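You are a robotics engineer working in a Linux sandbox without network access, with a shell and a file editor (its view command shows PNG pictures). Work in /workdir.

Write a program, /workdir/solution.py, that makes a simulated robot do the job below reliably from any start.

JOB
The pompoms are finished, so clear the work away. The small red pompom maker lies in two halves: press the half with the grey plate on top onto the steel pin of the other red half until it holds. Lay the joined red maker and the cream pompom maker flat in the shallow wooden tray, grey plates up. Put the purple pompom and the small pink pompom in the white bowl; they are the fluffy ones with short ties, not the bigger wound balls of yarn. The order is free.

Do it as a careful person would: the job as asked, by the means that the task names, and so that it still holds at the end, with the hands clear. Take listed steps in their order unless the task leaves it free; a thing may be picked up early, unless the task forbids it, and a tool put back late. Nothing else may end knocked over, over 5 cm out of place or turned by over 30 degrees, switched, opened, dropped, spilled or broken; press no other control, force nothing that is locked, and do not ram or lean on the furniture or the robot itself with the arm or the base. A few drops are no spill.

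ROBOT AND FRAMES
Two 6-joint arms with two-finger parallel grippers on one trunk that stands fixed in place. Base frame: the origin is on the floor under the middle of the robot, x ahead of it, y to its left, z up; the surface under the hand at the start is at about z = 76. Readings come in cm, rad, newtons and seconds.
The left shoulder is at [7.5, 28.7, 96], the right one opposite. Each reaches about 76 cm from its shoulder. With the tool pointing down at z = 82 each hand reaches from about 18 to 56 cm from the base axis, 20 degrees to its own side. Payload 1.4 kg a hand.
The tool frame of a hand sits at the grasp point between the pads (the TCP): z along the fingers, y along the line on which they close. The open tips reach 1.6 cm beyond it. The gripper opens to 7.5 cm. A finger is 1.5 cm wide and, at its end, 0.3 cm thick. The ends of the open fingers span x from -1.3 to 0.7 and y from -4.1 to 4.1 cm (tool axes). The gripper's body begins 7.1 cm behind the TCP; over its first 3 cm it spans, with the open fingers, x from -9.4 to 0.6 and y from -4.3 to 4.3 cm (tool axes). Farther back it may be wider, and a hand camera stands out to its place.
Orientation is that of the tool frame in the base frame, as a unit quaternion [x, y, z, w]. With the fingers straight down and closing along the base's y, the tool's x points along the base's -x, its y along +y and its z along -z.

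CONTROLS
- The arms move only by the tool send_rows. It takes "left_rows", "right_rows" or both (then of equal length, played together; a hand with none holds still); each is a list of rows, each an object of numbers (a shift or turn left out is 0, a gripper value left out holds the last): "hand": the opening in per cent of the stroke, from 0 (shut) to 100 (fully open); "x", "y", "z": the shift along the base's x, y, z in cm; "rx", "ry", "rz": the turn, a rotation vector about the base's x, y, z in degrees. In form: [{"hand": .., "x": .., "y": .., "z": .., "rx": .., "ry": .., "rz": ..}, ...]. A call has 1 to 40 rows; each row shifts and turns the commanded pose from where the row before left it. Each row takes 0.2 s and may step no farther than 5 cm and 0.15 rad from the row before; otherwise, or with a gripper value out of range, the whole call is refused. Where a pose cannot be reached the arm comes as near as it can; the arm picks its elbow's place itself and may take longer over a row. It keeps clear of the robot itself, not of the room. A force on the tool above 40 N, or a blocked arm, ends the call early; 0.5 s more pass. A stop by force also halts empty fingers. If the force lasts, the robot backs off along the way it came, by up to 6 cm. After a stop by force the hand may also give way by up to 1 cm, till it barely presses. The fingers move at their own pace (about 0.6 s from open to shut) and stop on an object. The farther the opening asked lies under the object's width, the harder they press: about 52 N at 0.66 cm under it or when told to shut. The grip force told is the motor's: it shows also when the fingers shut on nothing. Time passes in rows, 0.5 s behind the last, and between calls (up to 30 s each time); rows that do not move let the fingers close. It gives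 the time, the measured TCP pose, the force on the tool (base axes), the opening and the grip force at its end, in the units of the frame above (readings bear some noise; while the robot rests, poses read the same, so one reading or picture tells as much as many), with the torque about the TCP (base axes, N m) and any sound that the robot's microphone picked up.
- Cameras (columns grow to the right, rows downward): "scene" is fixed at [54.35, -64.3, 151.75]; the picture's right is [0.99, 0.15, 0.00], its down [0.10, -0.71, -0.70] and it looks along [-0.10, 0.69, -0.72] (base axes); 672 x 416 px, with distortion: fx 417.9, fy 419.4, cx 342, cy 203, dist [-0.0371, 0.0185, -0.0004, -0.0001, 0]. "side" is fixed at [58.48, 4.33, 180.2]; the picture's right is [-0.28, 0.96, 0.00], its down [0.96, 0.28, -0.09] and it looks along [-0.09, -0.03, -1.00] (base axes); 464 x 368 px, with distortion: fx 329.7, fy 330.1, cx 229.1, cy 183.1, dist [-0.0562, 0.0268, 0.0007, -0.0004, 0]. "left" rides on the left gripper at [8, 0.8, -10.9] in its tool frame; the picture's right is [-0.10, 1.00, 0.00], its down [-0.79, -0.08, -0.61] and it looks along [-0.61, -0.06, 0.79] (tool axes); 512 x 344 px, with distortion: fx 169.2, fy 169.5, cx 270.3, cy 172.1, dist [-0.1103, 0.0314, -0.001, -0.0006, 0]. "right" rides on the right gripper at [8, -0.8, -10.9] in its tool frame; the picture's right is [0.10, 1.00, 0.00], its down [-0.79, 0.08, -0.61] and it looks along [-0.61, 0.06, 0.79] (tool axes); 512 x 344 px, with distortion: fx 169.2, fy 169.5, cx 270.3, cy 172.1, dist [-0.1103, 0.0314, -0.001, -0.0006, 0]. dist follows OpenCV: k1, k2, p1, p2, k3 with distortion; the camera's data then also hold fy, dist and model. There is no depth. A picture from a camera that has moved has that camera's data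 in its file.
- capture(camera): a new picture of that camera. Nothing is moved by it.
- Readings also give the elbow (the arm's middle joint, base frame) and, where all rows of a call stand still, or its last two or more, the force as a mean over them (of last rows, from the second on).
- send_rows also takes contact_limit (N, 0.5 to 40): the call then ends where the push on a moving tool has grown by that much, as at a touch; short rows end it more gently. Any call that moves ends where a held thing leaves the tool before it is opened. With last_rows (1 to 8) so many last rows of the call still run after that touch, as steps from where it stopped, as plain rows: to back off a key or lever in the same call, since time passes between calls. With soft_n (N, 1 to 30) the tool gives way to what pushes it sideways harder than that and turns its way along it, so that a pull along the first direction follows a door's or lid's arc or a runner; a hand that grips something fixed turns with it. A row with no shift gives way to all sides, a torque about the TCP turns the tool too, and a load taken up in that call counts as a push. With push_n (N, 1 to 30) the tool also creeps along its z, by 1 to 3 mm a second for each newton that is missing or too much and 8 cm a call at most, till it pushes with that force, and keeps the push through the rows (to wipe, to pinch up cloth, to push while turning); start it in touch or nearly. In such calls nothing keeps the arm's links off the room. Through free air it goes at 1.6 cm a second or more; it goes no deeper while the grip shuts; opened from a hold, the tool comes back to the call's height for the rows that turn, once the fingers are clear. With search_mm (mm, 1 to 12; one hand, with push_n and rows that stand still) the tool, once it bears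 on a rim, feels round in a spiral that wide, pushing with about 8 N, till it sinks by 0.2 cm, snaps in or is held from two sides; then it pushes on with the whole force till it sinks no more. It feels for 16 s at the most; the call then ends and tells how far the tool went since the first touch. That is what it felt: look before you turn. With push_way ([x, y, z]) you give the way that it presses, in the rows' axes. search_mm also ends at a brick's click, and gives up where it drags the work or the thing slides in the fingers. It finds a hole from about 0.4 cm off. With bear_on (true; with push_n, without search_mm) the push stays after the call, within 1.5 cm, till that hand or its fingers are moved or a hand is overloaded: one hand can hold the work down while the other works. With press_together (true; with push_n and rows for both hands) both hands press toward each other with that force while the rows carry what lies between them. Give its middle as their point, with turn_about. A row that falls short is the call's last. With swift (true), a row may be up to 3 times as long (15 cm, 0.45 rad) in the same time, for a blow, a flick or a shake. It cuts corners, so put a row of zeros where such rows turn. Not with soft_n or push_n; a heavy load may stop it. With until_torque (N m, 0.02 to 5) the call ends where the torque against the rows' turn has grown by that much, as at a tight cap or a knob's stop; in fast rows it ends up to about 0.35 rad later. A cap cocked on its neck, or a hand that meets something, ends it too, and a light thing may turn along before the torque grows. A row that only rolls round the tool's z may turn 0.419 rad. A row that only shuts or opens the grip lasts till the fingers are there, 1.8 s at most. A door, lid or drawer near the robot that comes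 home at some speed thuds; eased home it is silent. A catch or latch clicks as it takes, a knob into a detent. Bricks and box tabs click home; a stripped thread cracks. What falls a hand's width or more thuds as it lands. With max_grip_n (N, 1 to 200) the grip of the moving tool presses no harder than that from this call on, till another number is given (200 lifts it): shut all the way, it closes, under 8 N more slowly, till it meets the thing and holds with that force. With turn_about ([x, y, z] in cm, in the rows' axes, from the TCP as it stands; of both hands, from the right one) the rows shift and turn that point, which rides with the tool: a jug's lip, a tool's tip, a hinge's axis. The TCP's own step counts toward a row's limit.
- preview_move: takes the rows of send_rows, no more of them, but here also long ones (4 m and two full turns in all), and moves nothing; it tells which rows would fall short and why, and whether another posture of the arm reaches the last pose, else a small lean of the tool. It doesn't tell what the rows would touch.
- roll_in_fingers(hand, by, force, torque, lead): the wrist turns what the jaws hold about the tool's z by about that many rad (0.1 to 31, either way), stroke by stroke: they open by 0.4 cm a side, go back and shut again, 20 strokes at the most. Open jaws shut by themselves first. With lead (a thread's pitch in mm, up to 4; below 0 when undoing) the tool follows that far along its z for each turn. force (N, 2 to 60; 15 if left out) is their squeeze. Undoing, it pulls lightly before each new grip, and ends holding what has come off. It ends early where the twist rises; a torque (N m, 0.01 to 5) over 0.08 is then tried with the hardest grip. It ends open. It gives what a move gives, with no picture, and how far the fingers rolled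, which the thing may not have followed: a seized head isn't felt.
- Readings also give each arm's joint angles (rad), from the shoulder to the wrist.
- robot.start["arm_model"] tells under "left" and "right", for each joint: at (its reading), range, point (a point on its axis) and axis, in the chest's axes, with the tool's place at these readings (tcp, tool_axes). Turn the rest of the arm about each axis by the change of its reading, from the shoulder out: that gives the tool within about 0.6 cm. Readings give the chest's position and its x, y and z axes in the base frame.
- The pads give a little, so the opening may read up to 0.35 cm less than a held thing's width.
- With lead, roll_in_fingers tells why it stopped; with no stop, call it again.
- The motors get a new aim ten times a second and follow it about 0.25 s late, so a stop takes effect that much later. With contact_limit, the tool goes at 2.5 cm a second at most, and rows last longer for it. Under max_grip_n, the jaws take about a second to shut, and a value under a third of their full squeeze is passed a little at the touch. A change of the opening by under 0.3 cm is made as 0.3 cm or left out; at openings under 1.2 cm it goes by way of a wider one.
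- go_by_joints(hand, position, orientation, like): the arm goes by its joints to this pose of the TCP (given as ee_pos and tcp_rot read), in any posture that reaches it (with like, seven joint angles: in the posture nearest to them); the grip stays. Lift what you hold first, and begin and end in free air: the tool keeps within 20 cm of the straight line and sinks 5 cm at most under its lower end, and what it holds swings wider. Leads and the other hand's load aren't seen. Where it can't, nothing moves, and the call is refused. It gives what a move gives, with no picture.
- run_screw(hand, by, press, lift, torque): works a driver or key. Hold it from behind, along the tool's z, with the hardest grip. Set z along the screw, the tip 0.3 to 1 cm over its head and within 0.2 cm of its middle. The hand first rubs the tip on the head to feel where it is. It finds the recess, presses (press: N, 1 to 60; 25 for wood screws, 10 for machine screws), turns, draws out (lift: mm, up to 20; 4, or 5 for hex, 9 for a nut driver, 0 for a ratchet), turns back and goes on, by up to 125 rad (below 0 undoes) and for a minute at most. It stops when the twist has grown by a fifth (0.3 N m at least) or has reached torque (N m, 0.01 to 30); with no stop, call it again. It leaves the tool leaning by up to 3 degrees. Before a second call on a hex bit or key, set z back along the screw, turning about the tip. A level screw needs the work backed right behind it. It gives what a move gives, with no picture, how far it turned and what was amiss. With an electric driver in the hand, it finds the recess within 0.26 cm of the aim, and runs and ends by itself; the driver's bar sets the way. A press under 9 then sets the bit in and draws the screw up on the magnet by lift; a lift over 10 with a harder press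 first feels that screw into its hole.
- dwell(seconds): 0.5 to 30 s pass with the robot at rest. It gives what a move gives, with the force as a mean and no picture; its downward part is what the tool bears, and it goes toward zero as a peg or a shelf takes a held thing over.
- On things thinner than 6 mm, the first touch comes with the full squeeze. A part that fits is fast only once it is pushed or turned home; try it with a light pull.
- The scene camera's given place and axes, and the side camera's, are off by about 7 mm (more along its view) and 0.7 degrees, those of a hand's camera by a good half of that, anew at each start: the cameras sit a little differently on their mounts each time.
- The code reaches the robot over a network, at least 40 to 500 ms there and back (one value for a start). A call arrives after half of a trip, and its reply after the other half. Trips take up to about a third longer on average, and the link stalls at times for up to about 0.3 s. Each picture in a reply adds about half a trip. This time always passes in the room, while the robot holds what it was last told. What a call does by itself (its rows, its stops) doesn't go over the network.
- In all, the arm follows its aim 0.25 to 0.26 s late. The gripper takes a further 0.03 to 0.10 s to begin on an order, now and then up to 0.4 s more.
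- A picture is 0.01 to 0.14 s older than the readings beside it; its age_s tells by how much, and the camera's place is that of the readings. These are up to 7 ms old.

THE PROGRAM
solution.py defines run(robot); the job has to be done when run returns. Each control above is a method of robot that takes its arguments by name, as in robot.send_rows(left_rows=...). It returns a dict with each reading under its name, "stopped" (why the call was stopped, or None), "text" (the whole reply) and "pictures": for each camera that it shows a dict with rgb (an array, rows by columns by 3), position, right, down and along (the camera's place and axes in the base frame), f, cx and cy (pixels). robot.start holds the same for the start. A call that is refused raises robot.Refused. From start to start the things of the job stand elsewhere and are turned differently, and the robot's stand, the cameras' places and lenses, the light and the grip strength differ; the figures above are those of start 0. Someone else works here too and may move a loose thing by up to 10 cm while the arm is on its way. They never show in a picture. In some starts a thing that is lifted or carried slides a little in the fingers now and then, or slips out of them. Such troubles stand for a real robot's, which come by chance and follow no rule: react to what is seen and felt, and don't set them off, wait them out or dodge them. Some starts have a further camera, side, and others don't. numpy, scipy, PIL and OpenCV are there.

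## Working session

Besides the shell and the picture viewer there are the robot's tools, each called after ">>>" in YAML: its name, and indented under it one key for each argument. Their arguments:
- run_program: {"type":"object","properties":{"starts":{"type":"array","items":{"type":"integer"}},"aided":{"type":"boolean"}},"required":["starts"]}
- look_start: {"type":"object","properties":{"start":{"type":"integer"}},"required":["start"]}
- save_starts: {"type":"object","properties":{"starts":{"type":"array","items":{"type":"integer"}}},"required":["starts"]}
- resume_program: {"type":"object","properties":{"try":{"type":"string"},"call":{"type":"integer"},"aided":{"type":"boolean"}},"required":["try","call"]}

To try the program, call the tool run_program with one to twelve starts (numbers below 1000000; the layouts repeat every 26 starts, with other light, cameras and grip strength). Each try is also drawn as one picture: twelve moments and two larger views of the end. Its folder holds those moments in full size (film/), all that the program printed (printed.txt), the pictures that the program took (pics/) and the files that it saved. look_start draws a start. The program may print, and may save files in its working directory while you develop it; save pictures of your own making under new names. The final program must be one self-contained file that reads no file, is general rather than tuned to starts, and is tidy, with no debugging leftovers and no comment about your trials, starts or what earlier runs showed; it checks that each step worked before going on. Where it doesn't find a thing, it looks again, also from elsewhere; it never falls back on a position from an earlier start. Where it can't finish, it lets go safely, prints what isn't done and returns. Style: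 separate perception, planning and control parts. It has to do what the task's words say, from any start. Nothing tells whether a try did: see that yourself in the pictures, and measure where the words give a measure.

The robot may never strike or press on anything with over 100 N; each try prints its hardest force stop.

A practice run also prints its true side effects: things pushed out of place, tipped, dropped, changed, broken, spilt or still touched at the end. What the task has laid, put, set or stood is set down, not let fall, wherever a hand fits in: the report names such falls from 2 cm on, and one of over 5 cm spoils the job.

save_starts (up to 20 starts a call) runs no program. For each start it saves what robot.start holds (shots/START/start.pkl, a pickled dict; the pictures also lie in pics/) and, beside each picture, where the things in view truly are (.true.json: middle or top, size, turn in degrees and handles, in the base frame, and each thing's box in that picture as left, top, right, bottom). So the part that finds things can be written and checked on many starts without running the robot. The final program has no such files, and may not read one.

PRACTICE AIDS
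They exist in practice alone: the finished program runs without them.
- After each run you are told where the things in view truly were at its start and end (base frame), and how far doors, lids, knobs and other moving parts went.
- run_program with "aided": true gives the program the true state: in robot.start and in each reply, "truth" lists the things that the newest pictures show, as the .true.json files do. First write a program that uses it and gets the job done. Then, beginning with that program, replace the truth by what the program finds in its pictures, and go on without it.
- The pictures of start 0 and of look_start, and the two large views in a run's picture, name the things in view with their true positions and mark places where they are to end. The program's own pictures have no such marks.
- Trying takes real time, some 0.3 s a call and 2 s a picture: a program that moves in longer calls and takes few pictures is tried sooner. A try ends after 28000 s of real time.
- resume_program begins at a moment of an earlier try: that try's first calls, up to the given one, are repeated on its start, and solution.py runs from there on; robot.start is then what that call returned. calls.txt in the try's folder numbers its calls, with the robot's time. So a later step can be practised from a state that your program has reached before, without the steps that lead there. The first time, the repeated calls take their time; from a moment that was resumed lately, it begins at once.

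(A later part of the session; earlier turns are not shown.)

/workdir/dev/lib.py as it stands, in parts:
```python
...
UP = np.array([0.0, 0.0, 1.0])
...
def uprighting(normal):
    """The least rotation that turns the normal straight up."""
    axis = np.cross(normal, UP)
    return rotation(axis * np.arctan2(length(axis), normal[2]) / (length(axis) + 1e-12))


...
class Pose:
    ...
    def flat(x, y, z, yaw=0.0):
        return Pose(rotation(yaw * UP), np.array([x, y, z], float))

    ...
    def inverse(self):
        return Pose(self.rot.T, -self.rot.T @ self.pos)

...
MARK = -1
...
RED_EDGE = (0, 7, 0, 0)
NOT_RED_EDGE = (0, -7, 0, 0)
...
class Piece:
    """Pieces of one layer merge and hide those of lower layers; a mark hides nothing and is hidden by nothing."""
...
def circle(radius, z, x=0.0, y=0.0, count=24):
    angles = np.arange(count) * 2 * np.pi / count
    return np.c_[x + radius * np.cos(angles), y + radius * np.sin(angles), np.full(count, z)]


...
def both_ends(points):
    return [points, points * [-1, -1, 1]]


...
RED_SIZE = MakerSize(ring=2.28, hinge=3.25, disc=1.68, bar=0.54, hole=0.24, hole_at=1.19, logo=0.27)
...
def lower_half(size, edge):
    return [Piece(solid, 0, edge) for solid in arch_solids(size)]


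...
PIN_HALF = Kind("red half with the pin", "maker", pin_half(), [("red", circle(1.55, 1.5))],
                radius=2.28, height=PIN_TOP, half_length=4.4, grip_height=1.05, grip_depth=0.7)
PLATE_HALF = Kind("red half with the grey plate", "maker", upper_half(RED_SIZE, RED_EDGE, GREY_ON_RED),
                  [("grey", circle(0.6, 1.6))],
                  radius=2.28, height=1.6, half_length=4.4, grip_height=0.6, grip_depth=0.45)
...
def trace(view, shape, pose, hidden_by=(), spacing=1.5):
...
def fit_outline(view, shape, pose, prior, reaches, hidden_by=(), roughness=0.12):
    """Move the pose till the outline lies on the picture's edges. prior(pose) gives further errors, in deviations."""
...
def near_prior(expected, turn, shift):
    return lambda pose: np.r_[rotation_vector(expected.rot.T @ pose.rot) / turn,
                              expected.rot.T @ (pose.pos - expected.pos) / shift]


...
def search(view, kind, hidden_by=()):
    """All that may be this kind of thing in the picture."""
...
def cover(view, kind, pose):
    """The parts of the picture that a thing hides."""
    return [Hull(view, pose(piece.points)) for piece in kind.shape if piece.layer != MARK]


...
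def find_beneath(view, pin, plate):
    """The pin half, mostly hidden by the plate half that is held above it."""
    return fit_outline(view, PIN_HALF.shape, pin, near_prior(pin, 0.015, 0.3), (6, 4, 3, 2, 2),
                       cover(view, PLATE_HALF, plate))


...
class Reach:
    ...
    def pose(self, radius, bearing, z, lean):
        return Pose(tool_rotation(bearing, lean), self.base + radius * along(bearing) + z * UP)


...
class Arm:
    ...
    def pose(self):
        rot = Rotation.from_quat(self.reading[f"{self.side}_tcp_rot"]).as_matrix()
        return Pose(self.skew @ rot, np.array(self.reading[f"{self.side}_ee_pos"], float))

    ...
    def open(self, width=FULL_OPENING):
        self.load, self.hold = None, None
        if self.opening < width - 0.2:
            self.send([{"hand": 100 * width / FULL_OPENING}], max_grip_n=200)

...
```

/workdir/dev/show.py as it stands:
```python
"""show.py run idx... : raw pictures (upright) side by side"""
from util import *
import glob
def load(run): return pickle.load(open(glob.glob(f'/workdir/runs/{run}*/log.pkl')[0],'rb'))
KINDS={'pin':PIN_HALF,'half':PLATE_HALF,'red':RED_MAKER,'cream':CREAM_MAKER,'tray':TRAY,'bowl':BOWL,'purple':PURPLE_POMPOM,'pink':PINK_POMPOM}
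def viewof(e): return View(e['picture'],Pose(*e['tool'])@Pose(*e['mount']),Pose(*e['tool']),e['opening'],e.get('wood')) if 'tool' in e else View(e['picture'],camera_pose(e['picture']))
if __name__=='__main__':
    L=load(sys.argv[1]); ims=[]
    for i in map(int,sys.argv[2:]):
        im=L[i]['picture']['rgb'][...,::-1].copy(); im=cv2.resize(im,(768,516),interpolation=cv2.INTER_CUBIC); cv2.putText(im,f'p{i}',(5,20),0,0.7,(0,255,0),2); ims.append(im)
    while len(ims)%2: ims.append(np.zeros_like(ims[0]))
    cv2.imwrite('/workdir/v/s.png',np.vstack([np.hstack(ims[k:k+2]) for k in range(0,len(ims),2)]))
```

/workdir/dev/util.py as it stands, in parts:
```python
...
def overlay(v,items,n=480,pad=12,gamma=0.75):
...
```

```bash
cd /workdir && grep -h "shut w 4" runs/01[0-8]*/trace.txt | awk '{print $NF}' | sort -n | uniq -c | awk '{printf "%s×%s ", $2,$1}'; echo; grep -c "heard" runs/018*/trace.txt; grep -h "heard" runs/01[378]*/trace.txt | sed 's/#[0-9]*//' | sort | uniq -c
cat > dev/t32.py <<'EOF'
"""bias of the join measurement in the tool frame"""
import glob,re,numpy as np,sys,pickle
np.set_printoptions(precision=2,suppress=True,linewidth=200)
allv=[]
for run in sorted(sum([glob.glob('/workdir/runs/'+p) for p in sys.argv[1:]],[])):
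    try: L=pickle.load(open(run+'/log.pkl','rb'))
    except: continue
    rows=[]
    for l in open(run+'/trace.txt'):
        m=re.search(r'p(\d+) beneath (\S+) rel \[(.*?)\].*true \[(.*)\]',l)
        if not m or float(m[2])<0.7: continue
        e=np.array(m[3].split(),float)-np.array(m[4].split(),float); R=L[int(m[1])]['tool'][0]
        f=np.cross(R[:,1],[0,0,1.]); rows.append([e@f,e@R[:,1],e[2],np.degrees(np.arccos(-R[2,2]))])
    if rows: r=np.array(rows); print(run[14:],len(r),r.mean(0),r.std(0)[:3],L[int(2)]['camera']); allv.append(r.mean(0))
print(np.mean(allv,0),np.std(allv,0))
EOF
python3 dev/t32.py '01[0-8]*'
```

```text
31.7×2 31.8×1 31.9×1 32.0×1 32.3×3 32.4×1 32.5×2 32.6×1 32.7×1 32.8×1 32.9×1 33.1×2 33.3×1 33.4×1 33.5×1 33.6×1 33.8×2 34.1×1 34.2×2 34.3×3 34.4×2 34.5×2 34.6×2 35.1×1 35.4×1 35.5×4 35.6×2 35.8×2 35.9×2 36.1×1 36.2×2 36.3×1 36.5×1 36.7×1 37.3×1 37.4×2 38.4×1 38.7×1 38.8×2 39.0×1 39.1×2 39.3×1 39.6×1 39.7×1 39.8×1 40.0×1 40.1×1 
runs/018_start10/trace.txt:1
runs/018_start13/trace.txt:1
runs/018_start21/trace.txt:1
runs/018_start22/trace.txt:1
runs/018_start23/trace.txt:1
runs/018_start24/trace.txt:0
runs/018_start25/trace.txt:1
     20     TEXT ['heard: snap']
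010_start3 1 [ 0.11 -0.15 -0.45  0.46] [0. 0. 0.] right
011_start0 4 [ 0.02 -0.07 -0.32  0.26] [0.04 0.08 0.04] right
011_start1 2 [ 0.03  0.1  -0.38  0.99] [0.02 0.01 0.05] right
011_start4 2 [ 0.04  0.   -0.45  9.41] [0.   0.02 0.04] right
013_start10 2 [-0.1   0.05 -0.16 19.35] [0.03 0.02 0.03] right
013_start11 2 [ 0.08 -0.02 -0.42  0.76] [0.01 0.01 0.04] right
013_start12 2 [-0.04 -0.06 -0.25  0.28] [0.01 0.   0.04] right
013_start13 2 [-0.14  0.11 -0.12 14.59] [0.   0.01 0.06] right
013_start14 2 [ 0.07  0.06 -0.41  0.59] [0.   0.02 0.05] right
013_start15 3 [ 0.13 -0.17 -0.4   0.75] [0.02 0.04 0.07] right
013_start16 2 [ 0.07  0.03 -0.49  0.61] [0.03 0.   0.02] right
013_start9 2 [ 0.18 -0.12 -0.52  0.94] [0.   0.03 0.  ] left
017_start10 23 [-0.23 -0.01 -0.11 23.5 ] [0.09 0.03 0.08] right
017_start13 3 [-0.2  -0.15  0.18 11.1 ] [0.04 0.03 0.05] right
017_start18 3 [ 0.09 -0.12 -0.42  1.07] [0.03 0.03 0.03] right
017_start19 2 [ 0.06 -0.16 -0.47  0.23] [0.04 0.   0.01] right
017_start20 5 [ 0.05 -0.13 -0.35  5.13] [0.04 0.04 0.06] right
018_start10 7 [-0.19 -0.03 -0.12 23.95] [0.03 0.03 0.02] right
018_start13 1 [ 0.08  0.04 -0.32  0.45] [0. 0. 0.] right
018_start21 13 [ 0.13 -0.17 -0.42  1.76] [0.09 0.14 0.07] right
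018_start22 2 [ 0.24 -0.17 -0.67  0.47] [0.01 0.01 0.02] right
018_start23 1 [ 0.06  0.12 -0.32  0.95] [0. 0. 0.] right
018_start24 3 [ 0.05 -0.04 -0.6   0.6 ] [0.01 0.02 0.01] right
018_start25 2 [ 0.11  0.12 -0.46  4.98] [0.   0.01 0.02] right
[ 0.03 -0.04 -0.35  5.13] [0.12 0.1  0.18 7.51]
```

```bash
cd /workdir && cat runs/006_start1/printed.txt | cut -c1-900 | tail -4; tail -4 runs/006_start3/printed.txt | cut -c1-1200; sed -n 55,59p runs/018_start21/calls.txt | cut -c1-250; sed -n 97,101p runs/018_start21/calls.txt | cut -c1-200; grep -n "threaded" runs/018_start22/trace.txt
```

```text
OFF [0.  0.1 3.3] tilt 2 z 3.3799999999999955
['time_s: 64.1', 'right_ee_pos: [39.49, -7.64, 79.18]', 'right_tcp_rot: [0.709, -0.704, 0.018, -0.013]', 'right_contact_force: [2.7, 2.8, 12.1]', 'right_mean force: [-0.74, -0.39, 9.83]', 'right_torque: [-0.01, 0.19, -0.05]', 'right_grip_width: 4.47', 'right_grip_force: 55.6', "right joints allow a turn about the tool's z of: [2.967, -1.047]", 'the right tool went since the first touch: [-0.03, 0.07, -0.02]'] [ 0.23  0.31 -1.76]
after [39.4, -7.6, 78.4] [39.1, -8.1, 76.8] [39.1 -7.9 76.8]
pulled [38.2, -7.9, 80.1] [38.7, -8.4, 76.8] [-0.81 -0.12  0.06]
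OFF [0.1 0.  3.1] tilt 1 z 3.25
['time_s: 35.0', 'right_ee_pos: [42.71, -10.23, 79.41]', 'right_tcp_rot: [-0.707, 0.707, -0.013, 0.008]', 'right_contact_force: [1.0, 1.3, 2.0]', 'right_mean force: [-0.79, -0.14, 9.62]', 'right_torque: [-0.07, 0.03, 0.0]', 'right_grip_width: 4.51', 'right_grip_force: 50.7', "right joints allow a turn about the tool's z of: [3.142, -1.047]", 'the right tool went since the first touch: [-0.37, -0.41, -0.13]', 'heard: snap', 'stopped in row 3 (right hand): it sank and bears again, or is held from two sides; the commanded pose is now the measured one'] [-0.22 -0.49 -1.51]
after [42.8, -10.7, 78.5] [42.8, -10.6, 76.8] [ 43.  -10.3  76.8]
pulled [43.0, -10.6, 82.4] [43.0, -10.5, 80.7] [-0.09 -0.43  2.42]
55 82.5 s send_rows
56 83.4 s send_rows
57 84.3 s send_rows
58 86.2 s send_rows
59 87.3 s send_rows
97 124.3 s send_rows
98 125.3 s send_rows
99 126.2 s send_rows
100 127.1 s send_rows
101 128.1 s send_rows
14:   #53 threaded True [-0.02 -0.07  1.83]
```

```bash
cd /workdir && grep "shut w [46]" runs/010_start3/trace.txt runs/011_start1/trace.txt runs/018_start2[14]/trace.txt | head -12; grep -n "MAKER_GRIP" runs/01[01]_start[13]/solution.py | head -4; python3 - <<'EOF'
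import json,glob
for f in glob.glob('/workdir/shots/24/pics/*.true.json')[:1]:
    for t in json.load(open(f)) if isinstance(json.load(open(f)),list) else json.load(open(f)).get('things',[]):
        if 'maker' in t['name']: print(t)
EOF
```

```text
runs/010_start3/trace.txt:   #23 shut w 4.51 F 36.1
runs/010_start3/trace.txt:   #107 shut w 4.52 F 40.1
runs/010_start3/trace.txt:   #159 shut w 6.53 F 40.2
runs/011_start1/trace.txt:   #21 shut w 4.5 F 37.4
runs/011_start1/trace.txt:   #103 shut w 4.53 F 32.9
runs/011_start1/trace.txt:   #157 shut w 6.54 F 33.8
runs/018_start21/trace.txt:   #27 shut w 4.51 F 32.5
runs/018_start21/trace.txt:   #236 shut w 4.51 F 32.3
runs/018_start21/trace.txt:   #446 shut w 4.48 F 33.3
runs/018_start21/trace.txt:   #538 shut w 4.48 F 36.3
runs/018_start21/trace.txt:   #641 shut w 4.48 F 32.7
runs/018_start21/trace.txt:   #747 shut w 4.51 F 32.8
runs/010_start3/solution.py:1457:MAKER_GRIP, POMPOM_GRIP, PRESS = 40.0, 8.0, 34.0
runs/010_start3/solution.py:1574:        arm.shut(MAKER_GRIP if kind.form == "maker" else POMPOM_GRIP)
runs/011_start1/solution.py:1488:MAKER_GRIP, POMPOM_GRIP, PRESS = 40.0, 8.0, 34.0
runs/011_start1/solution.py:1605:        arm.shut(MAKER_GRIP if kind.form == "maker" else POMPOM_GRIP)
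{'name': 'pompom maker', 'centre': [32.1, -3.6, 76.8], 'size': [7.6, 3.3, 1.6], 'yaw': 135.0, 'tilt': 0, 'foot_top_z': [76.0, 77.6], 'box': [258, 136, 280, 146]}
{'name': 'pompom maker half', 'centre': [41.0, -17.0, 76.8], 'size': [7.6, 3.3, 1.6], 'yaw': -90.0, 'tilt': 0, 'foot_top_z': [76.0, 77.6], 'box': [216, 104, 229, 125]}
{'name': 'pompom maker half', 'centre': [57.0, 1.0, 78.5], 'size': [9.6, 4.8, 1.6], 'yaw': -90.0, 'tilt': 0, 'foot_top_z': [77.7, 79.3], 'box': [191, 172, 208, 203]}
```

```bash
cd /workdir && cat dev/util.py | head -40; cat dev/t30.py | head -40
```

```text
import sys,pickle; sys.path.insert(0,'/workdir/dev'); sys.path.insert(0,'/workdir')
from lib import *; from mont import mont
cv2.setNumThreads(1); np.set_printoptions(precision=2,suppress=True,linewidth=170)
def toolof(r,side): return Pose(Rotation.from_quat(r[side+'_tcp_rot']).as_matrix(),np.array(r[side+'_ee_pos']))
def overlay(v,items,n=480,pad=12,gamma=0.75):
    uv=np.vstack([trace(v,pieces,pose).pixels for pieces,pose,_ in items]); c=(uv.min(0)+uv.max(0))/2; Z=n/(np.ptp(uv,axis=0).max()+pad)
    A=np.array([[Z,0,n/2-Z*c[0]],[0,Z,n/2-Z*c[1]]]); im=cv2.warpAffine(v.rgb[...,::-1].copy(),A,(n,n),flags=cv2.INTER_CUBIC)
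    im=(255*(im/255.)**gamma).astype(np.uint8)
    for k,(pieces,pose,hid) in enumerate(items):
        o=trace(v,pieces,pose,hid)
        for a in o.pixels: cv2.circle(im,tuple(np.round(A@np.r_[a,1]).astype(int)),1,[(0,255,0),(255,255,0),(0,255,255)][k%3],-1)
    return im
"""in-hand fit scores"""
from show import *
import glob
for run in sorted(sum([glob.glob('/workdir/runs/'+p) for p in sys.argv[1:]],[])):
    L=pickle.load(open(run+'/log.pkl','rb')); out=[]; prev=None
    for i,e in enumerate(L):
        if e.get('load') not in ('cream','red'): prev=None; continue
        v=viewof(e); kind=KINDS[e['load']]; hold=Pose(*e['hold']); ex=v.tool@hold.inverse()
        s0=fit_outline(v,kind.shape,ex,None,()).score
        m=fit_outline(v,kind.shape,ex,near_prior(ex,0.08,0.4),(3,2,2))
        h=find_hold(v,kind,hold); d=None if h is None else (h.inverse().pos-hold.inverse().pos)
        s2=0 if h is None else fit_outline(v,kind.shape,v.tool@h.inverse(),None,()).score
        out.append(f"{e['load'][0]}{i} l{np.degrees(np.arccos(-v.tool.rot[2,2])):.0f} {s0:.2f}/{m.score:.2f}/{s2:.2f}"+('' if d is None or length(d)<0.25 else f' d{d[[0,2]].round(1)}'))
    print(run[14:],' | '.join(o for o in out if o[0]=='c' or ' d' in o))
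```

```bash
cd /workdir && cat dev/show.py | head -30; cat > dev/t33.py <<'EOF'
"""variants of the join measurement against the truth"""
from show import *
import glob,re
def cases(pats):
    for run in sorted(sum([glob.glob('/workdir/runs/'+p) for p in pats],[])):
        try: L=pickle.load(open(run+'/log.pkl','rb'))
        except: continue
        n=0
        for l in open(run+'/trace.txt'):
            m=re.search(r'p(\d+) beneath (\S+) rel \[(.*?)\].*true \[(.*)\]',l)
            if not m or float(m[2])<0.7: continue
            e=L[int(m[1])]
            if -e['tool'][0][2,2]<np.cos(0.2): continue
            n+=1
            if n<=4: yield run[14:],int(m[1]),e,np.array(m[4].split(),float)
C=list(cases(['011*','013*','017*','018*']))
pickle.dump(C,open('/tmp/join_cases.pkl','wb')); print(len(C))
for run,i,e,true in C:
    v=viewof(e); plate0=v.tool@Pose(*e['hold']).inverse(); pin0=Pose(*e['world']['pin']); R=v.tool.rot; B=np.array([np.cross(R[:,1],UP),R[:,1],UP])
    pl=fit_outline(v,PLATE_HALF.shape,plate0,near_prior(plate0,0.08,0.4),(4,3,2,2,2))
    pin=find_beneath(v,pin0,pl.pose)
    pf=fit_outline(v,PIN_HALF.shape,pin.pose,near_prior(pin.pose,0.1,1.0),(3,2,2,2),cover(v,PLATE_HALF,pl.pose))
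    t=lambda p:np.degrees(B[:2]@p.normal).round(1)
    print(f'{run:12s} p{i:<3d} old',(B@(plate0.pos-pin.pose.pos-true)),'refit',(B@(pl.pose.pos-pin.pose.pos-true)),'free',(B@(pl.pose.pos-pf.pose.pos-true)),'tilts',t(pl.pose),t(pin.pose),t(pf.pose),'%.2f %.2f'%(pl.score,pin.score))
EOF
cd dev && python3 t33.py
```

```text
"""show.py run idx... : raw pictures (upright) side by side"""
from util import *
import glob
def load(run): return pickle.load(open(glob.glob(f'/workdir/runs/{run}*/log.pkl')[0],'rb'))
KINDS={'pin':PIN_HALF,'half':PLATE_HALF,'red':RED_MAKER,'cream':CREAM_MAKER,'tray':TRAY,'bowl':BOWL,'purple':PURPLE_POMPOM,'pink':PINK_POMPOM}
def viewof(e): return View(e['picture'],Pose(*e['tool'])@Pose(*e['mount']),Pose(*e['tool']),e['opening'],e.get('wood')) if 'tool' in e else View(e['picture'],camera_pose(e['picture']))
if __name__=='__main__':
    L=load(sys.argv[1]); ims=[]
    for i in map(int,sys.argv[2:]):
        im=L[i]['picture']['rgb'][...,::-1].copy(); im=cv2.resize(im,(768,516),interpolation=cv2.INTER_CUBIC); cv2.putText(im,f'p{i}',(5,20),0,0.7,(0,255,0),2); ims.append(im)
    while len(ims)%2: ims.append(np.zeros_like(ims[0]))
    cv2.imwrite('/workdir/v/s.png',np.vstack([np.hstack(ims[k:k+2]) for k in range(0,len(ims),2)]))
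46
011_start0   p44  old [ 0.05 -0.16 -0.38] refit [ 0.03 -0.15 -0.42] free [-0.01 -0.21 -0.27] tilts [ 0.6 -0.3] [ 0.  -0.4] [ 0.7 -3.2] 0.74 0.80
011_start0   p45  old [ 0.06 -0.14 -0.34] refit [ 0.11 -0.12 -0.45] free [ 0.09 -0.18 -0.37] tilts [-0.4 -0. ] [ 0.  -0.2] [ 0.3 -2.9] 0.76 0.79
011_start0   p48  old [-0.02 -0.01 -0.29] refit [ 0.01  0.02 -0.36] free [ 0.02 -0.04 -0.31] tilts [ 0.2 -0.7] [0.  0.2] [ 1.6 -2.3] 0.79 0.74
011_start0   p49  old [-0.01  0.02 -0.3 ] refit [ 0.04  0.05 -0.4 ] free [ 0.03  0.01 -0.41] tilts [-0.2 -0.4] [ 0. -0.] [-0.5 -1.4] 0.78 0.79
011_start1   p7   old [ 0.05  0.08 -0.33] refit [ 0.01  0.09 -0.3 ] free [ 0.06  0.09 -0.29] tilts [0.6 0.6] [0.1 0.9] [2.  1.7] 0.75 0.84
011_start1   p8   old [ 0.02  0.11 -0.44] refit [-0.02  0.13 -0.41] free [ 0.02  0.13 -0.46] tilts [0.7 0.2] [0.2 0.9] [1.4 1.1] 0.76 0.75
011_start4   p7   old [ 0.05  0.02 -0.4 ] refit [ 0.18  0.02 -0.43] free [ 0.19  0.03 -0.6 ] tilts [-1.8  0.2] [-0.3 -0.5] [-2.2 -0.7] 0.81 0.78
011_start4   p8   old [ 0.04 -0.02 -0.47] refit [ 0.17 -0.03 -0.49] free [ 0.15 -0.03 -0.57] tilts [-1.8  0.2] [-0.4 -0.5] [-1.7 -1. ] 0.81 0.82
013_start11  p6   old [ 0.06 -0.03 -0.35] refit [ 0.06 -0.06 -0.35] free [ 0.18 -0.04 -0.82] tilts [0.5 0.7] [0. 0.] [-0.8 -0.5] 0.74 0.80
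013_start11  p7   old [ 0.09 -0.01 -0.45] refit [ 0.1  -0.03 -0.46] free [ 0.13 -0.03 -0.5 ] tilts [0.2 0.2] [0.1 0.2] [ 1.2 -0.2] 0.77 0.84
013_start12  p7   old [-0.05 -0.07 -0.3 ] refit [-0.08 -0.08 -0.23] free [-0.11 -0.11 -0.2 ] tilts [0.3 0.1] [-0. -0.] [-0.6 -2.1] 0.79 0.79
013_start12  p8   old [-0.01 -0.07 -0.23] refit [-0.05 -0.08 -0.16] free [-0.09 -0.1  -0.08] tilts [ 0.4 -0.1] [-0.1  0.1] [-0.6 -0.8] 0.78 0.82
013_start14  p6   old [ 0.07  0.05 -0.36] refit [ 0.06  0.06 -0.32] free [ 0.08  0.05 -0.39] tilts [-0.2 -0.8] [-0.  -0.5] [-0.1 -1.3] 0.79 0.83
013_start14  p7   old [ 0.07  0.08 -0.46] refit [ 0.08  0.1  -0.44] free [ 0.08  0.09 -0.43] tilts [-0.1 -0.8] [-0.  -0.5] [ 0.1 -0.8] 0.79 0.80
013_start15  p6   old [ 0.12 -0.12 -0.42] refit [ 0.18 -0.1  -0.47] free [ 0.17 -0.15 -0.34] tilts [-0.3  0.2] [ 0.1 -0. ] [ 1.6 -2.6] 0.79 0.86
013_start15  p7   old [ 0.1  -0.19 -0.31] refit [ 0.19 -0.18 -0.38] free [ 0.2  -0.22 -0.32] tilts [-0.6  0.3] [0.3 0.3] [ 2.1 -1.8] 0.79 0.83
013_start15  p8   old [ 0.16 -0.22 -0.49] refit [ 0.22 -0.22 -0.54] free [ 0.26 -0.22 -0.5 ] tilts [-0.1  0.5] [0.5 0.4] [2.5 0.1] 0.78 0.82
013_start16  p6   old [ 0.1   0.03 -0.47] refit [ 0.09  0.02 -0.46] free [ 0.14  0.02 -0.68] tilts [ 0.1 -0. ] [-0.  -0.4] [-0.7 -1.1] 0.83 0.84
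013_start16  p7   old [ 0.05  0.02 -0.52] refit [ 0.05  0.03 -0.53] free [ 0.08  0.03 -0.56] tilts [-0.2 -0.3] [ 0.1 -0.7] [ 0.7 -0.6] 0.82 0.82
013_start9   p13  old [ 0.19 -0.09 -0.51] refit [ 0.17 -0.09 -0.49] free [ 0.18 -0.12 -0.36] tilts [0.2 1.1] [0.1 0.2] [ 2.5 -1.7] 0.76 0.78
013_start9   p14  old [ 0.17 -0.14 -0.52] refit [ 0.17 -0.13 -0.51] free [ 0.2  -0.16 -0.43] tilts [0.9 0.6] [0.4 0.3] [ 2.3 -1. ] 0.75 0.83
017_start13  p10  old [-0.19 -0.16  0.2 ] refit [-0.07 -0.11  0.14] free [-0.15  0.02  0.34] tilts [-3.2  1.6] [-0.1  3.5] [-2.1  9.2] 0.67 0.83
017_start13  p14  old [-0.15 -0.2   0.07] refit [-0.08 -0.13  0.11] free [-0.11 -0.01  0.27] tilts [-4.6  0.7] [-0.1  2.6] [-0.1  7.8] 0.64 0.79
017_start13  p15  old [-0.27 -0.1   0.24] refit [-0.23 -0.08  0.32] free [-0.26 -0.08  0.37] tilts [-4.2  2.4] [-0.2  3.1] [-1.4  3.7] 0.66 0.70
017_start18  p6   old [ 0.13 -0.1  -0.45] refit [ 0.17 -0.1  -0.47] free [ 0.16 -0.14 -0.46] tilts [-0.2  0.4] [ 0.  -0.2] [ 0.1 -2.1] 0.79 0.81
017_start18  p7   old [ 0.07 -0.16 -0.4 ] refit [ 0.11 -0.15 -0.43] free [ 0.05 -0.17 -0.32] tilts [0.1 0.3] [-0.   0.3] [-0.5 -0.8] 0.78 0.83
017_start18  p8   old [ 0.07 -0.13 -0.4 ] refit [ 0.11 -0.12 -0.43] free [ 0.09 -0.14 -0.41] tilts [ 0.  -0.1] [0.  0.3] [-0.3 -1.2] 0.78 0.83
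017_start19  p7   old [ 0.01 -0.16 -0.45] refit [-0.04 -0.16 -0.44] free [ 0.04 -0.2  -0.62] tilts [1.2 0.1] [ 0.2 -0.4] [ 1.2 -2.7] 0.72 0.77
017_start19  p8   old [ 0.1  -0.16 -0.48] refit [ 0.1  -0.12 -0.51] free [ 0.11 -0.16 -0.47] tilts [ 0.7 -1.1] [ 0.3 -0.3] [ 1.5 -2.4] 0.74 0.80
017_start20  p7   old [-0.01 -0.17 -0.36] refit [ 0.13 -0.17 -0.4 ] free [ 0.09 -0.18 -0.41] tilts [-4.8 -0.2] [-0.3 -0.4] [-1.4 -1.9] 0.83 0.91
017_start20  p8   old [ 0.01 -0.1  -0.32] refit [ 0.06 -0.1  -0.36] free [ 0.02 -0.12 -0.3 ] tilts [-0.7 -0.4] [-0.3 -0.7] [-0.4 -2.5] 0.86 0.89
017_start20  p9   old [ 0.05 -0.13 -0.26] refit [ 0.09 -0.14 -0.29] free [ 0.12 -0.16 -0.42] tilts [-0.5 -0. ] [-0.4 -0.4] [-1.2 -1.7] 0.85 0.91
017_start20  p10  old [ 0.05 -0.19 -0.44] refit [ 0.09 -0.19 -0.47] free [ 0.1  -0.22 -0.52] tilts [-1.  -0.2] [-0.5 -0.5] [-0.7 -1.8] 0.85 0.94
018_start13  p7   old [ 0.09  0.04 -0.32] refit [ 0.11  0.05 -0.36] free [ 0.13  0.14 -0.37] tilts [-0.1 -0.7] [-0.1  0.3] [0.2 4.3] 0.65 0.72
018_start21  p6   old [ 0.21 -0.22 -0.42] refit [ 0.14 -0.2  -0.36] free [ 0.21 -0.24 -0.33] tilts [0.  0.1] [ 0.3 -1. ] [ 3.1 -3.4] 0.77 0.90
018_start21  p7   old [ 0.14 -0.21 -0.4 ] refit [ 0.1  -0.17 -0.35] free [ 0.15 -0.22 -0.25] tilts [ 0.2 -0.5] [ 0.6 -0.4] [ 3.6 -2.4] 0.77 0.88
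018_start21  p10  old [ 0.2  -0.36 -0.31] refit [ 0.17 -0.35 -0.28] free [ 0.26 -0.44 -0.38] tilts [-0.   0.4] [ 0.1 -0.4] [ 3.9 -6.3] 0.78 0.86
018_start21  p11  old [ 0.1  -0.21 -0.42] refit [ 0.07 -0.18 -0.36] free [ 0.07 -0.19 -0.27] tilts [ 0.3 -0.4] [ 0.2 -0.2] [ 2.4 -1.9] 0.76 0.92
018_start22  p6   old [ 0.22 -0.19 -0.64] refit [ 0.27 -0.2  -0.65] free [ 0.29 -0.21 -0.7 ] tilts [-1.4 -0.7] [ 0. -1.] [ 0.3 -2.3] 0.77 0.83
018_start22  p7   old [ 0.25 -0.16 -0.68] refit [ 0.35 -0.17 -0.73] free [ 0.32 -0.19 -0.53] tilts [-1.6 -0.7] [ 0.1 -0.3] [ 1.8 -1. ] 0.78 0.80
018_start23  p6   old [ 0.07  0.12 -0.32] refit [ 0.09  0.1  -0.31] free [ 0.05  0.11 -0.2 ] tilts [-0.2 -0.2] [-0.  -0.9] [0.1 0.1] 0.79 0.71
018_start24  p6   old [ 0.02 -0.03 -0.6 ] refit [ 0.01 -0.03 -0.61] free [ 0.04 -0.03 -0.6 ] tilts [0.1 0.4] [ 0.  -0.6] [ 1.6 -0.7] 0.74 0.78
018_start24  p7   old [ 0.05 -0.06 -0.58] refit [ 0.03 -0.05 -0.57] free [ 0.01 -0.04 -0.53] tilts [ 0.4 -0.1] [ 0.  -0.7] [-0.1 -0.6] 0.71 0.78
018_start24  p8   old [ 0.07 -0.02 -0.59] refit [ 0.01 -0.01 -0.55] free [ 0.02 -0.02 -0.53] tilts [ 0.5 -0.1] [ 0.1 -0.7] [ 0.6 -1.4] 0.72 0.76
018_start25  p18  old [ 0.11  0.11 -0.49] refit [ 0.11  0.11 -0.48] free [ 0.14  0.14 -0.43] tilts [-0.2  0.1] [0.2 0.4] [1.8 1.2] 0.67 0.82
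018_start25  p19  old [ 0.1   0.13 -0.43] refit [ 0.11  0.11 -0.44] free [ 0.16  0.14 -0.33] tilts [0.4 0.4] [0.4 0.1] [3.2 1. ] 0.69 0.81
```

```bash
cd /workdir/dev && cat > t34.py <<'EOF'
"""join measurement in the pin half's own frame, for several priors"""
from show import *
C=[c for c in pickle.load(open('/tmp/join_cases.pkl','rb')) if c[0]!='017_start13']
res=defaultdict(list)
for run,i,e,true in C:
    v=viewof(e); plate0=v.tool@Pose(*e['hold']).inverse(); pin0=Pose(*e['world']['pin']); R=v.tool.rot; B=np.array([np.cross(R[:,1],UP),R[:,1],UP])
    pl=fit_outline(v,PLATE_HALF.shape,plate0,near_prior(plate0,0.08,0.4),(4,3,2,2,2)).pose
    pin0=Pose.flat(*pin0.pos,pin0.yaw)
    for pn,plate in (('old',plate0),('refit',pl)):
      for tilt,shift in ((0.015,0.3),(0.03,0.3),(0.05,0.3),(0.1,0.3),(0.05,0.6),(0.03,0.6)):
        pin=fit_outline(v,PIN_HALF.shape,pin0,near_prior(pin0,tilt,shift),(6,4,3,2,2),cover(v,PLATE_HALF,plate)).pose
        res[pn,tilt,shift].append(B@(uprighting(pin.normal)@(plate.pos-pin.pos)-true))
for k,r in res.items(): r=np.array(r); print(k,'mean',r.mean(0),'sd',r.std(0),'max',np.abs(r-r.mean(0)).max(0))
EOF
python3 t34.py
```

```text
('old', 0.015, 0.3) mean [ 0.08 -0.07 -0.42] sd [0.06 0.1  0.11] max [0.17 0.27 0.26]
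('old', 0.03, 0.3) mean [ 0.07 -0.06 -0.42] sd [0.06 0.1  0.1 ] max [0.17 0.24 0.26]
('old', 0.05, 0.3) mean [ 0.07 -0.05 -0.42] sd [0.06 0.08 0.1 ] max [0.17 0.18 0.24]
('old', 0.1, 0.3) mean [ 0.06 -0.03 -0.42] sd [0.06 0.07 0.1 ] max [0.16 0.14 0.24]
('old', 0.05, 0.6) mean [ 0.07 -0.05 -0.42] sd [0.06 0.09 0.12] max [0.16 0.2  0.3 ]
('old', 0.03, 0.6) mean [ 0.08 -0.06 -0.43] sd [0.06 0.1  0.13] max [0.17 0.24 0.31]
('refit', 0.015, 0.3) mean [ 0.09 -0.06 -0.43] sd [0.08 0.1  0.11] max [0.25 0.26 0.3 ]
('refit', 0.03, 0.3) mean [ 0.09 -0.05 -0.43] sd [0.08 0.09 0.11] max [0.26 0.22 0.31]
('refit', 0.05, 0.3) mean [ 0.08 -0.04 -0.43] sd [0.08 0.08 0.11] max [0.24 0.16 0.29]
('refit', 0.1, 0.3) mean [ 0.07 -0.02 -0.43] sd [0.09 0.07 0.11] max [0.23 0.15 0.27]
('refit', 0.05, 0.6) mean [ 0.08 -0.04 -0.43] sd [0.08 0.08 0.12] max [0.23 0.17 0.37]
('refit', 0.03, 0.6) mean [ 0.09 -0.05 -0.44] sd [0.08 0.09 0.12] max [0.25 0.23 0.36]
```

```bash
cd /workdir/dev && cat > t35.py <<'EOF'
"""join measurement with a resized pin half"""
from show import *
import dataclasses
C=[c for c in pickle.load(open('/tmp/join_cases.pkl','rb')) if c[0]!='017_start13']
res=defaultdict(list)
def shape(dr,dh,dz=0):
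    s=dataclasses.replace(RED_SIZE,ring=RED_SIZE.ring+dr,hinge=RED_SIZE.hinge+dh)
    marks = [circle(0.87, 1.39, count=32)] + both_ends(circle(0.19, 1.48, s.hinge))
    return lower_half(s, RED_EDGE) + [Piece(mark, MARK, NOT_RED_EDGE) for mark in marks]
S={(dr,dh):shape(dr,dh) for dr,dh in ((0,0),(0.04,0),(0.08,0),(0.04,0.05),(0.07,0.1),(0,0.1))}
for run,i,e,true in C:
    v=viewof(e); plate=v.tool@Pose(*e['hold']).inverse(); pin0=Pose(*e['world']['pin']); R=v.tool.rot; B=np.array([np.cross(R[:,1],UP),R[:,1],UP])
    pin0=Pose.flat(*pin0.pos,pin0.yaw)
    for k,sh in S.items():
        p=pin0
        for n in range(2):
            m=fit_outline(v,sh,p,near_prior(Pose.flat(*p.pos,p.yaw),0.1,0.6),(6,4,3,2,2),cover(v,PLATE_HALF,plate)); p=m.pose
        res[k].append([*B@(uprighting(p.normal)@(plate.pos-p.pos)-true),m.score])
for k,r in res.items(): r=np.array(r); print(k,'mean',r.mean(0).round(3),'sd',r.std(0),'max',np.abs(r-r.mean(0)).max(0))
EOF
python3 t35.py; python3 - <<'EOF'
import sys; sys.path.insert(0,'/workdir/dev')
from show import *
C=pickle.load(open('/tmp/join_cases.pkl','rb')); ims=[]
for run,i,e,true in [C[k] for k in (14,34,36,38,41,10)]:
    v=viewof(e); plate=v.tool@Pose(*e['hold']).inverse(); pin0=Pose(*e['world']['pin']); cv=cover(v,PLATE_HALF,plate)
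    m=fit_outline(v,PIN_HALF.shape,pin0,near_prior(pin0,0.1,0.3),(6,4,3,2,2),cv)
    ims.append(overlay(v,[(PLATE_HALF.shape,plate,()),(PIN_HALF.shape,m.pose,cv)],n=500))
cv2.imwrite('/workdir/v/s.png',np.vstack([np.hstack(ims[:3]),np.hstack(ims[3:])]))
EOF
```

```text
(0, 0) mean [ 0.05 -0.03 -0.41  0.83] sd [0.07 0.08 0.14 0.05] max [0.17 0.14 0.33 0.13]
(0.04, 0) mean [ 0.01 -0.02 -0.33  0.84] sd [0.07 0.08 0.16 0.05] max [0.19 0.14 0.36 0.12]
(0.08, 0) mean [-0.06 -0.01 -0.2   0.84] sd [0.08 0.08 0.17 0.05] max [0.21 0.2  0.36 0.1 ]
(0.04, 0.05) mean [-0.06 -0.03 -0.25  0.83] sd [0.07 0.08 0.15 0.05] max [0.16 0.15 0.34 0.12]
(0.07, 0.1) mean [-0.15 -0.03 -0.1   0.83] sd [0.07 0.08 0.16 0.05] max [0.15 0.15 0.37 0.12]
(0, 0.1) mean [-0.07 -0.05 -0.26  0.79] sd [0.09 0.07 0.17 0.06] max [0.19 0.17 0.32 0.13]
```

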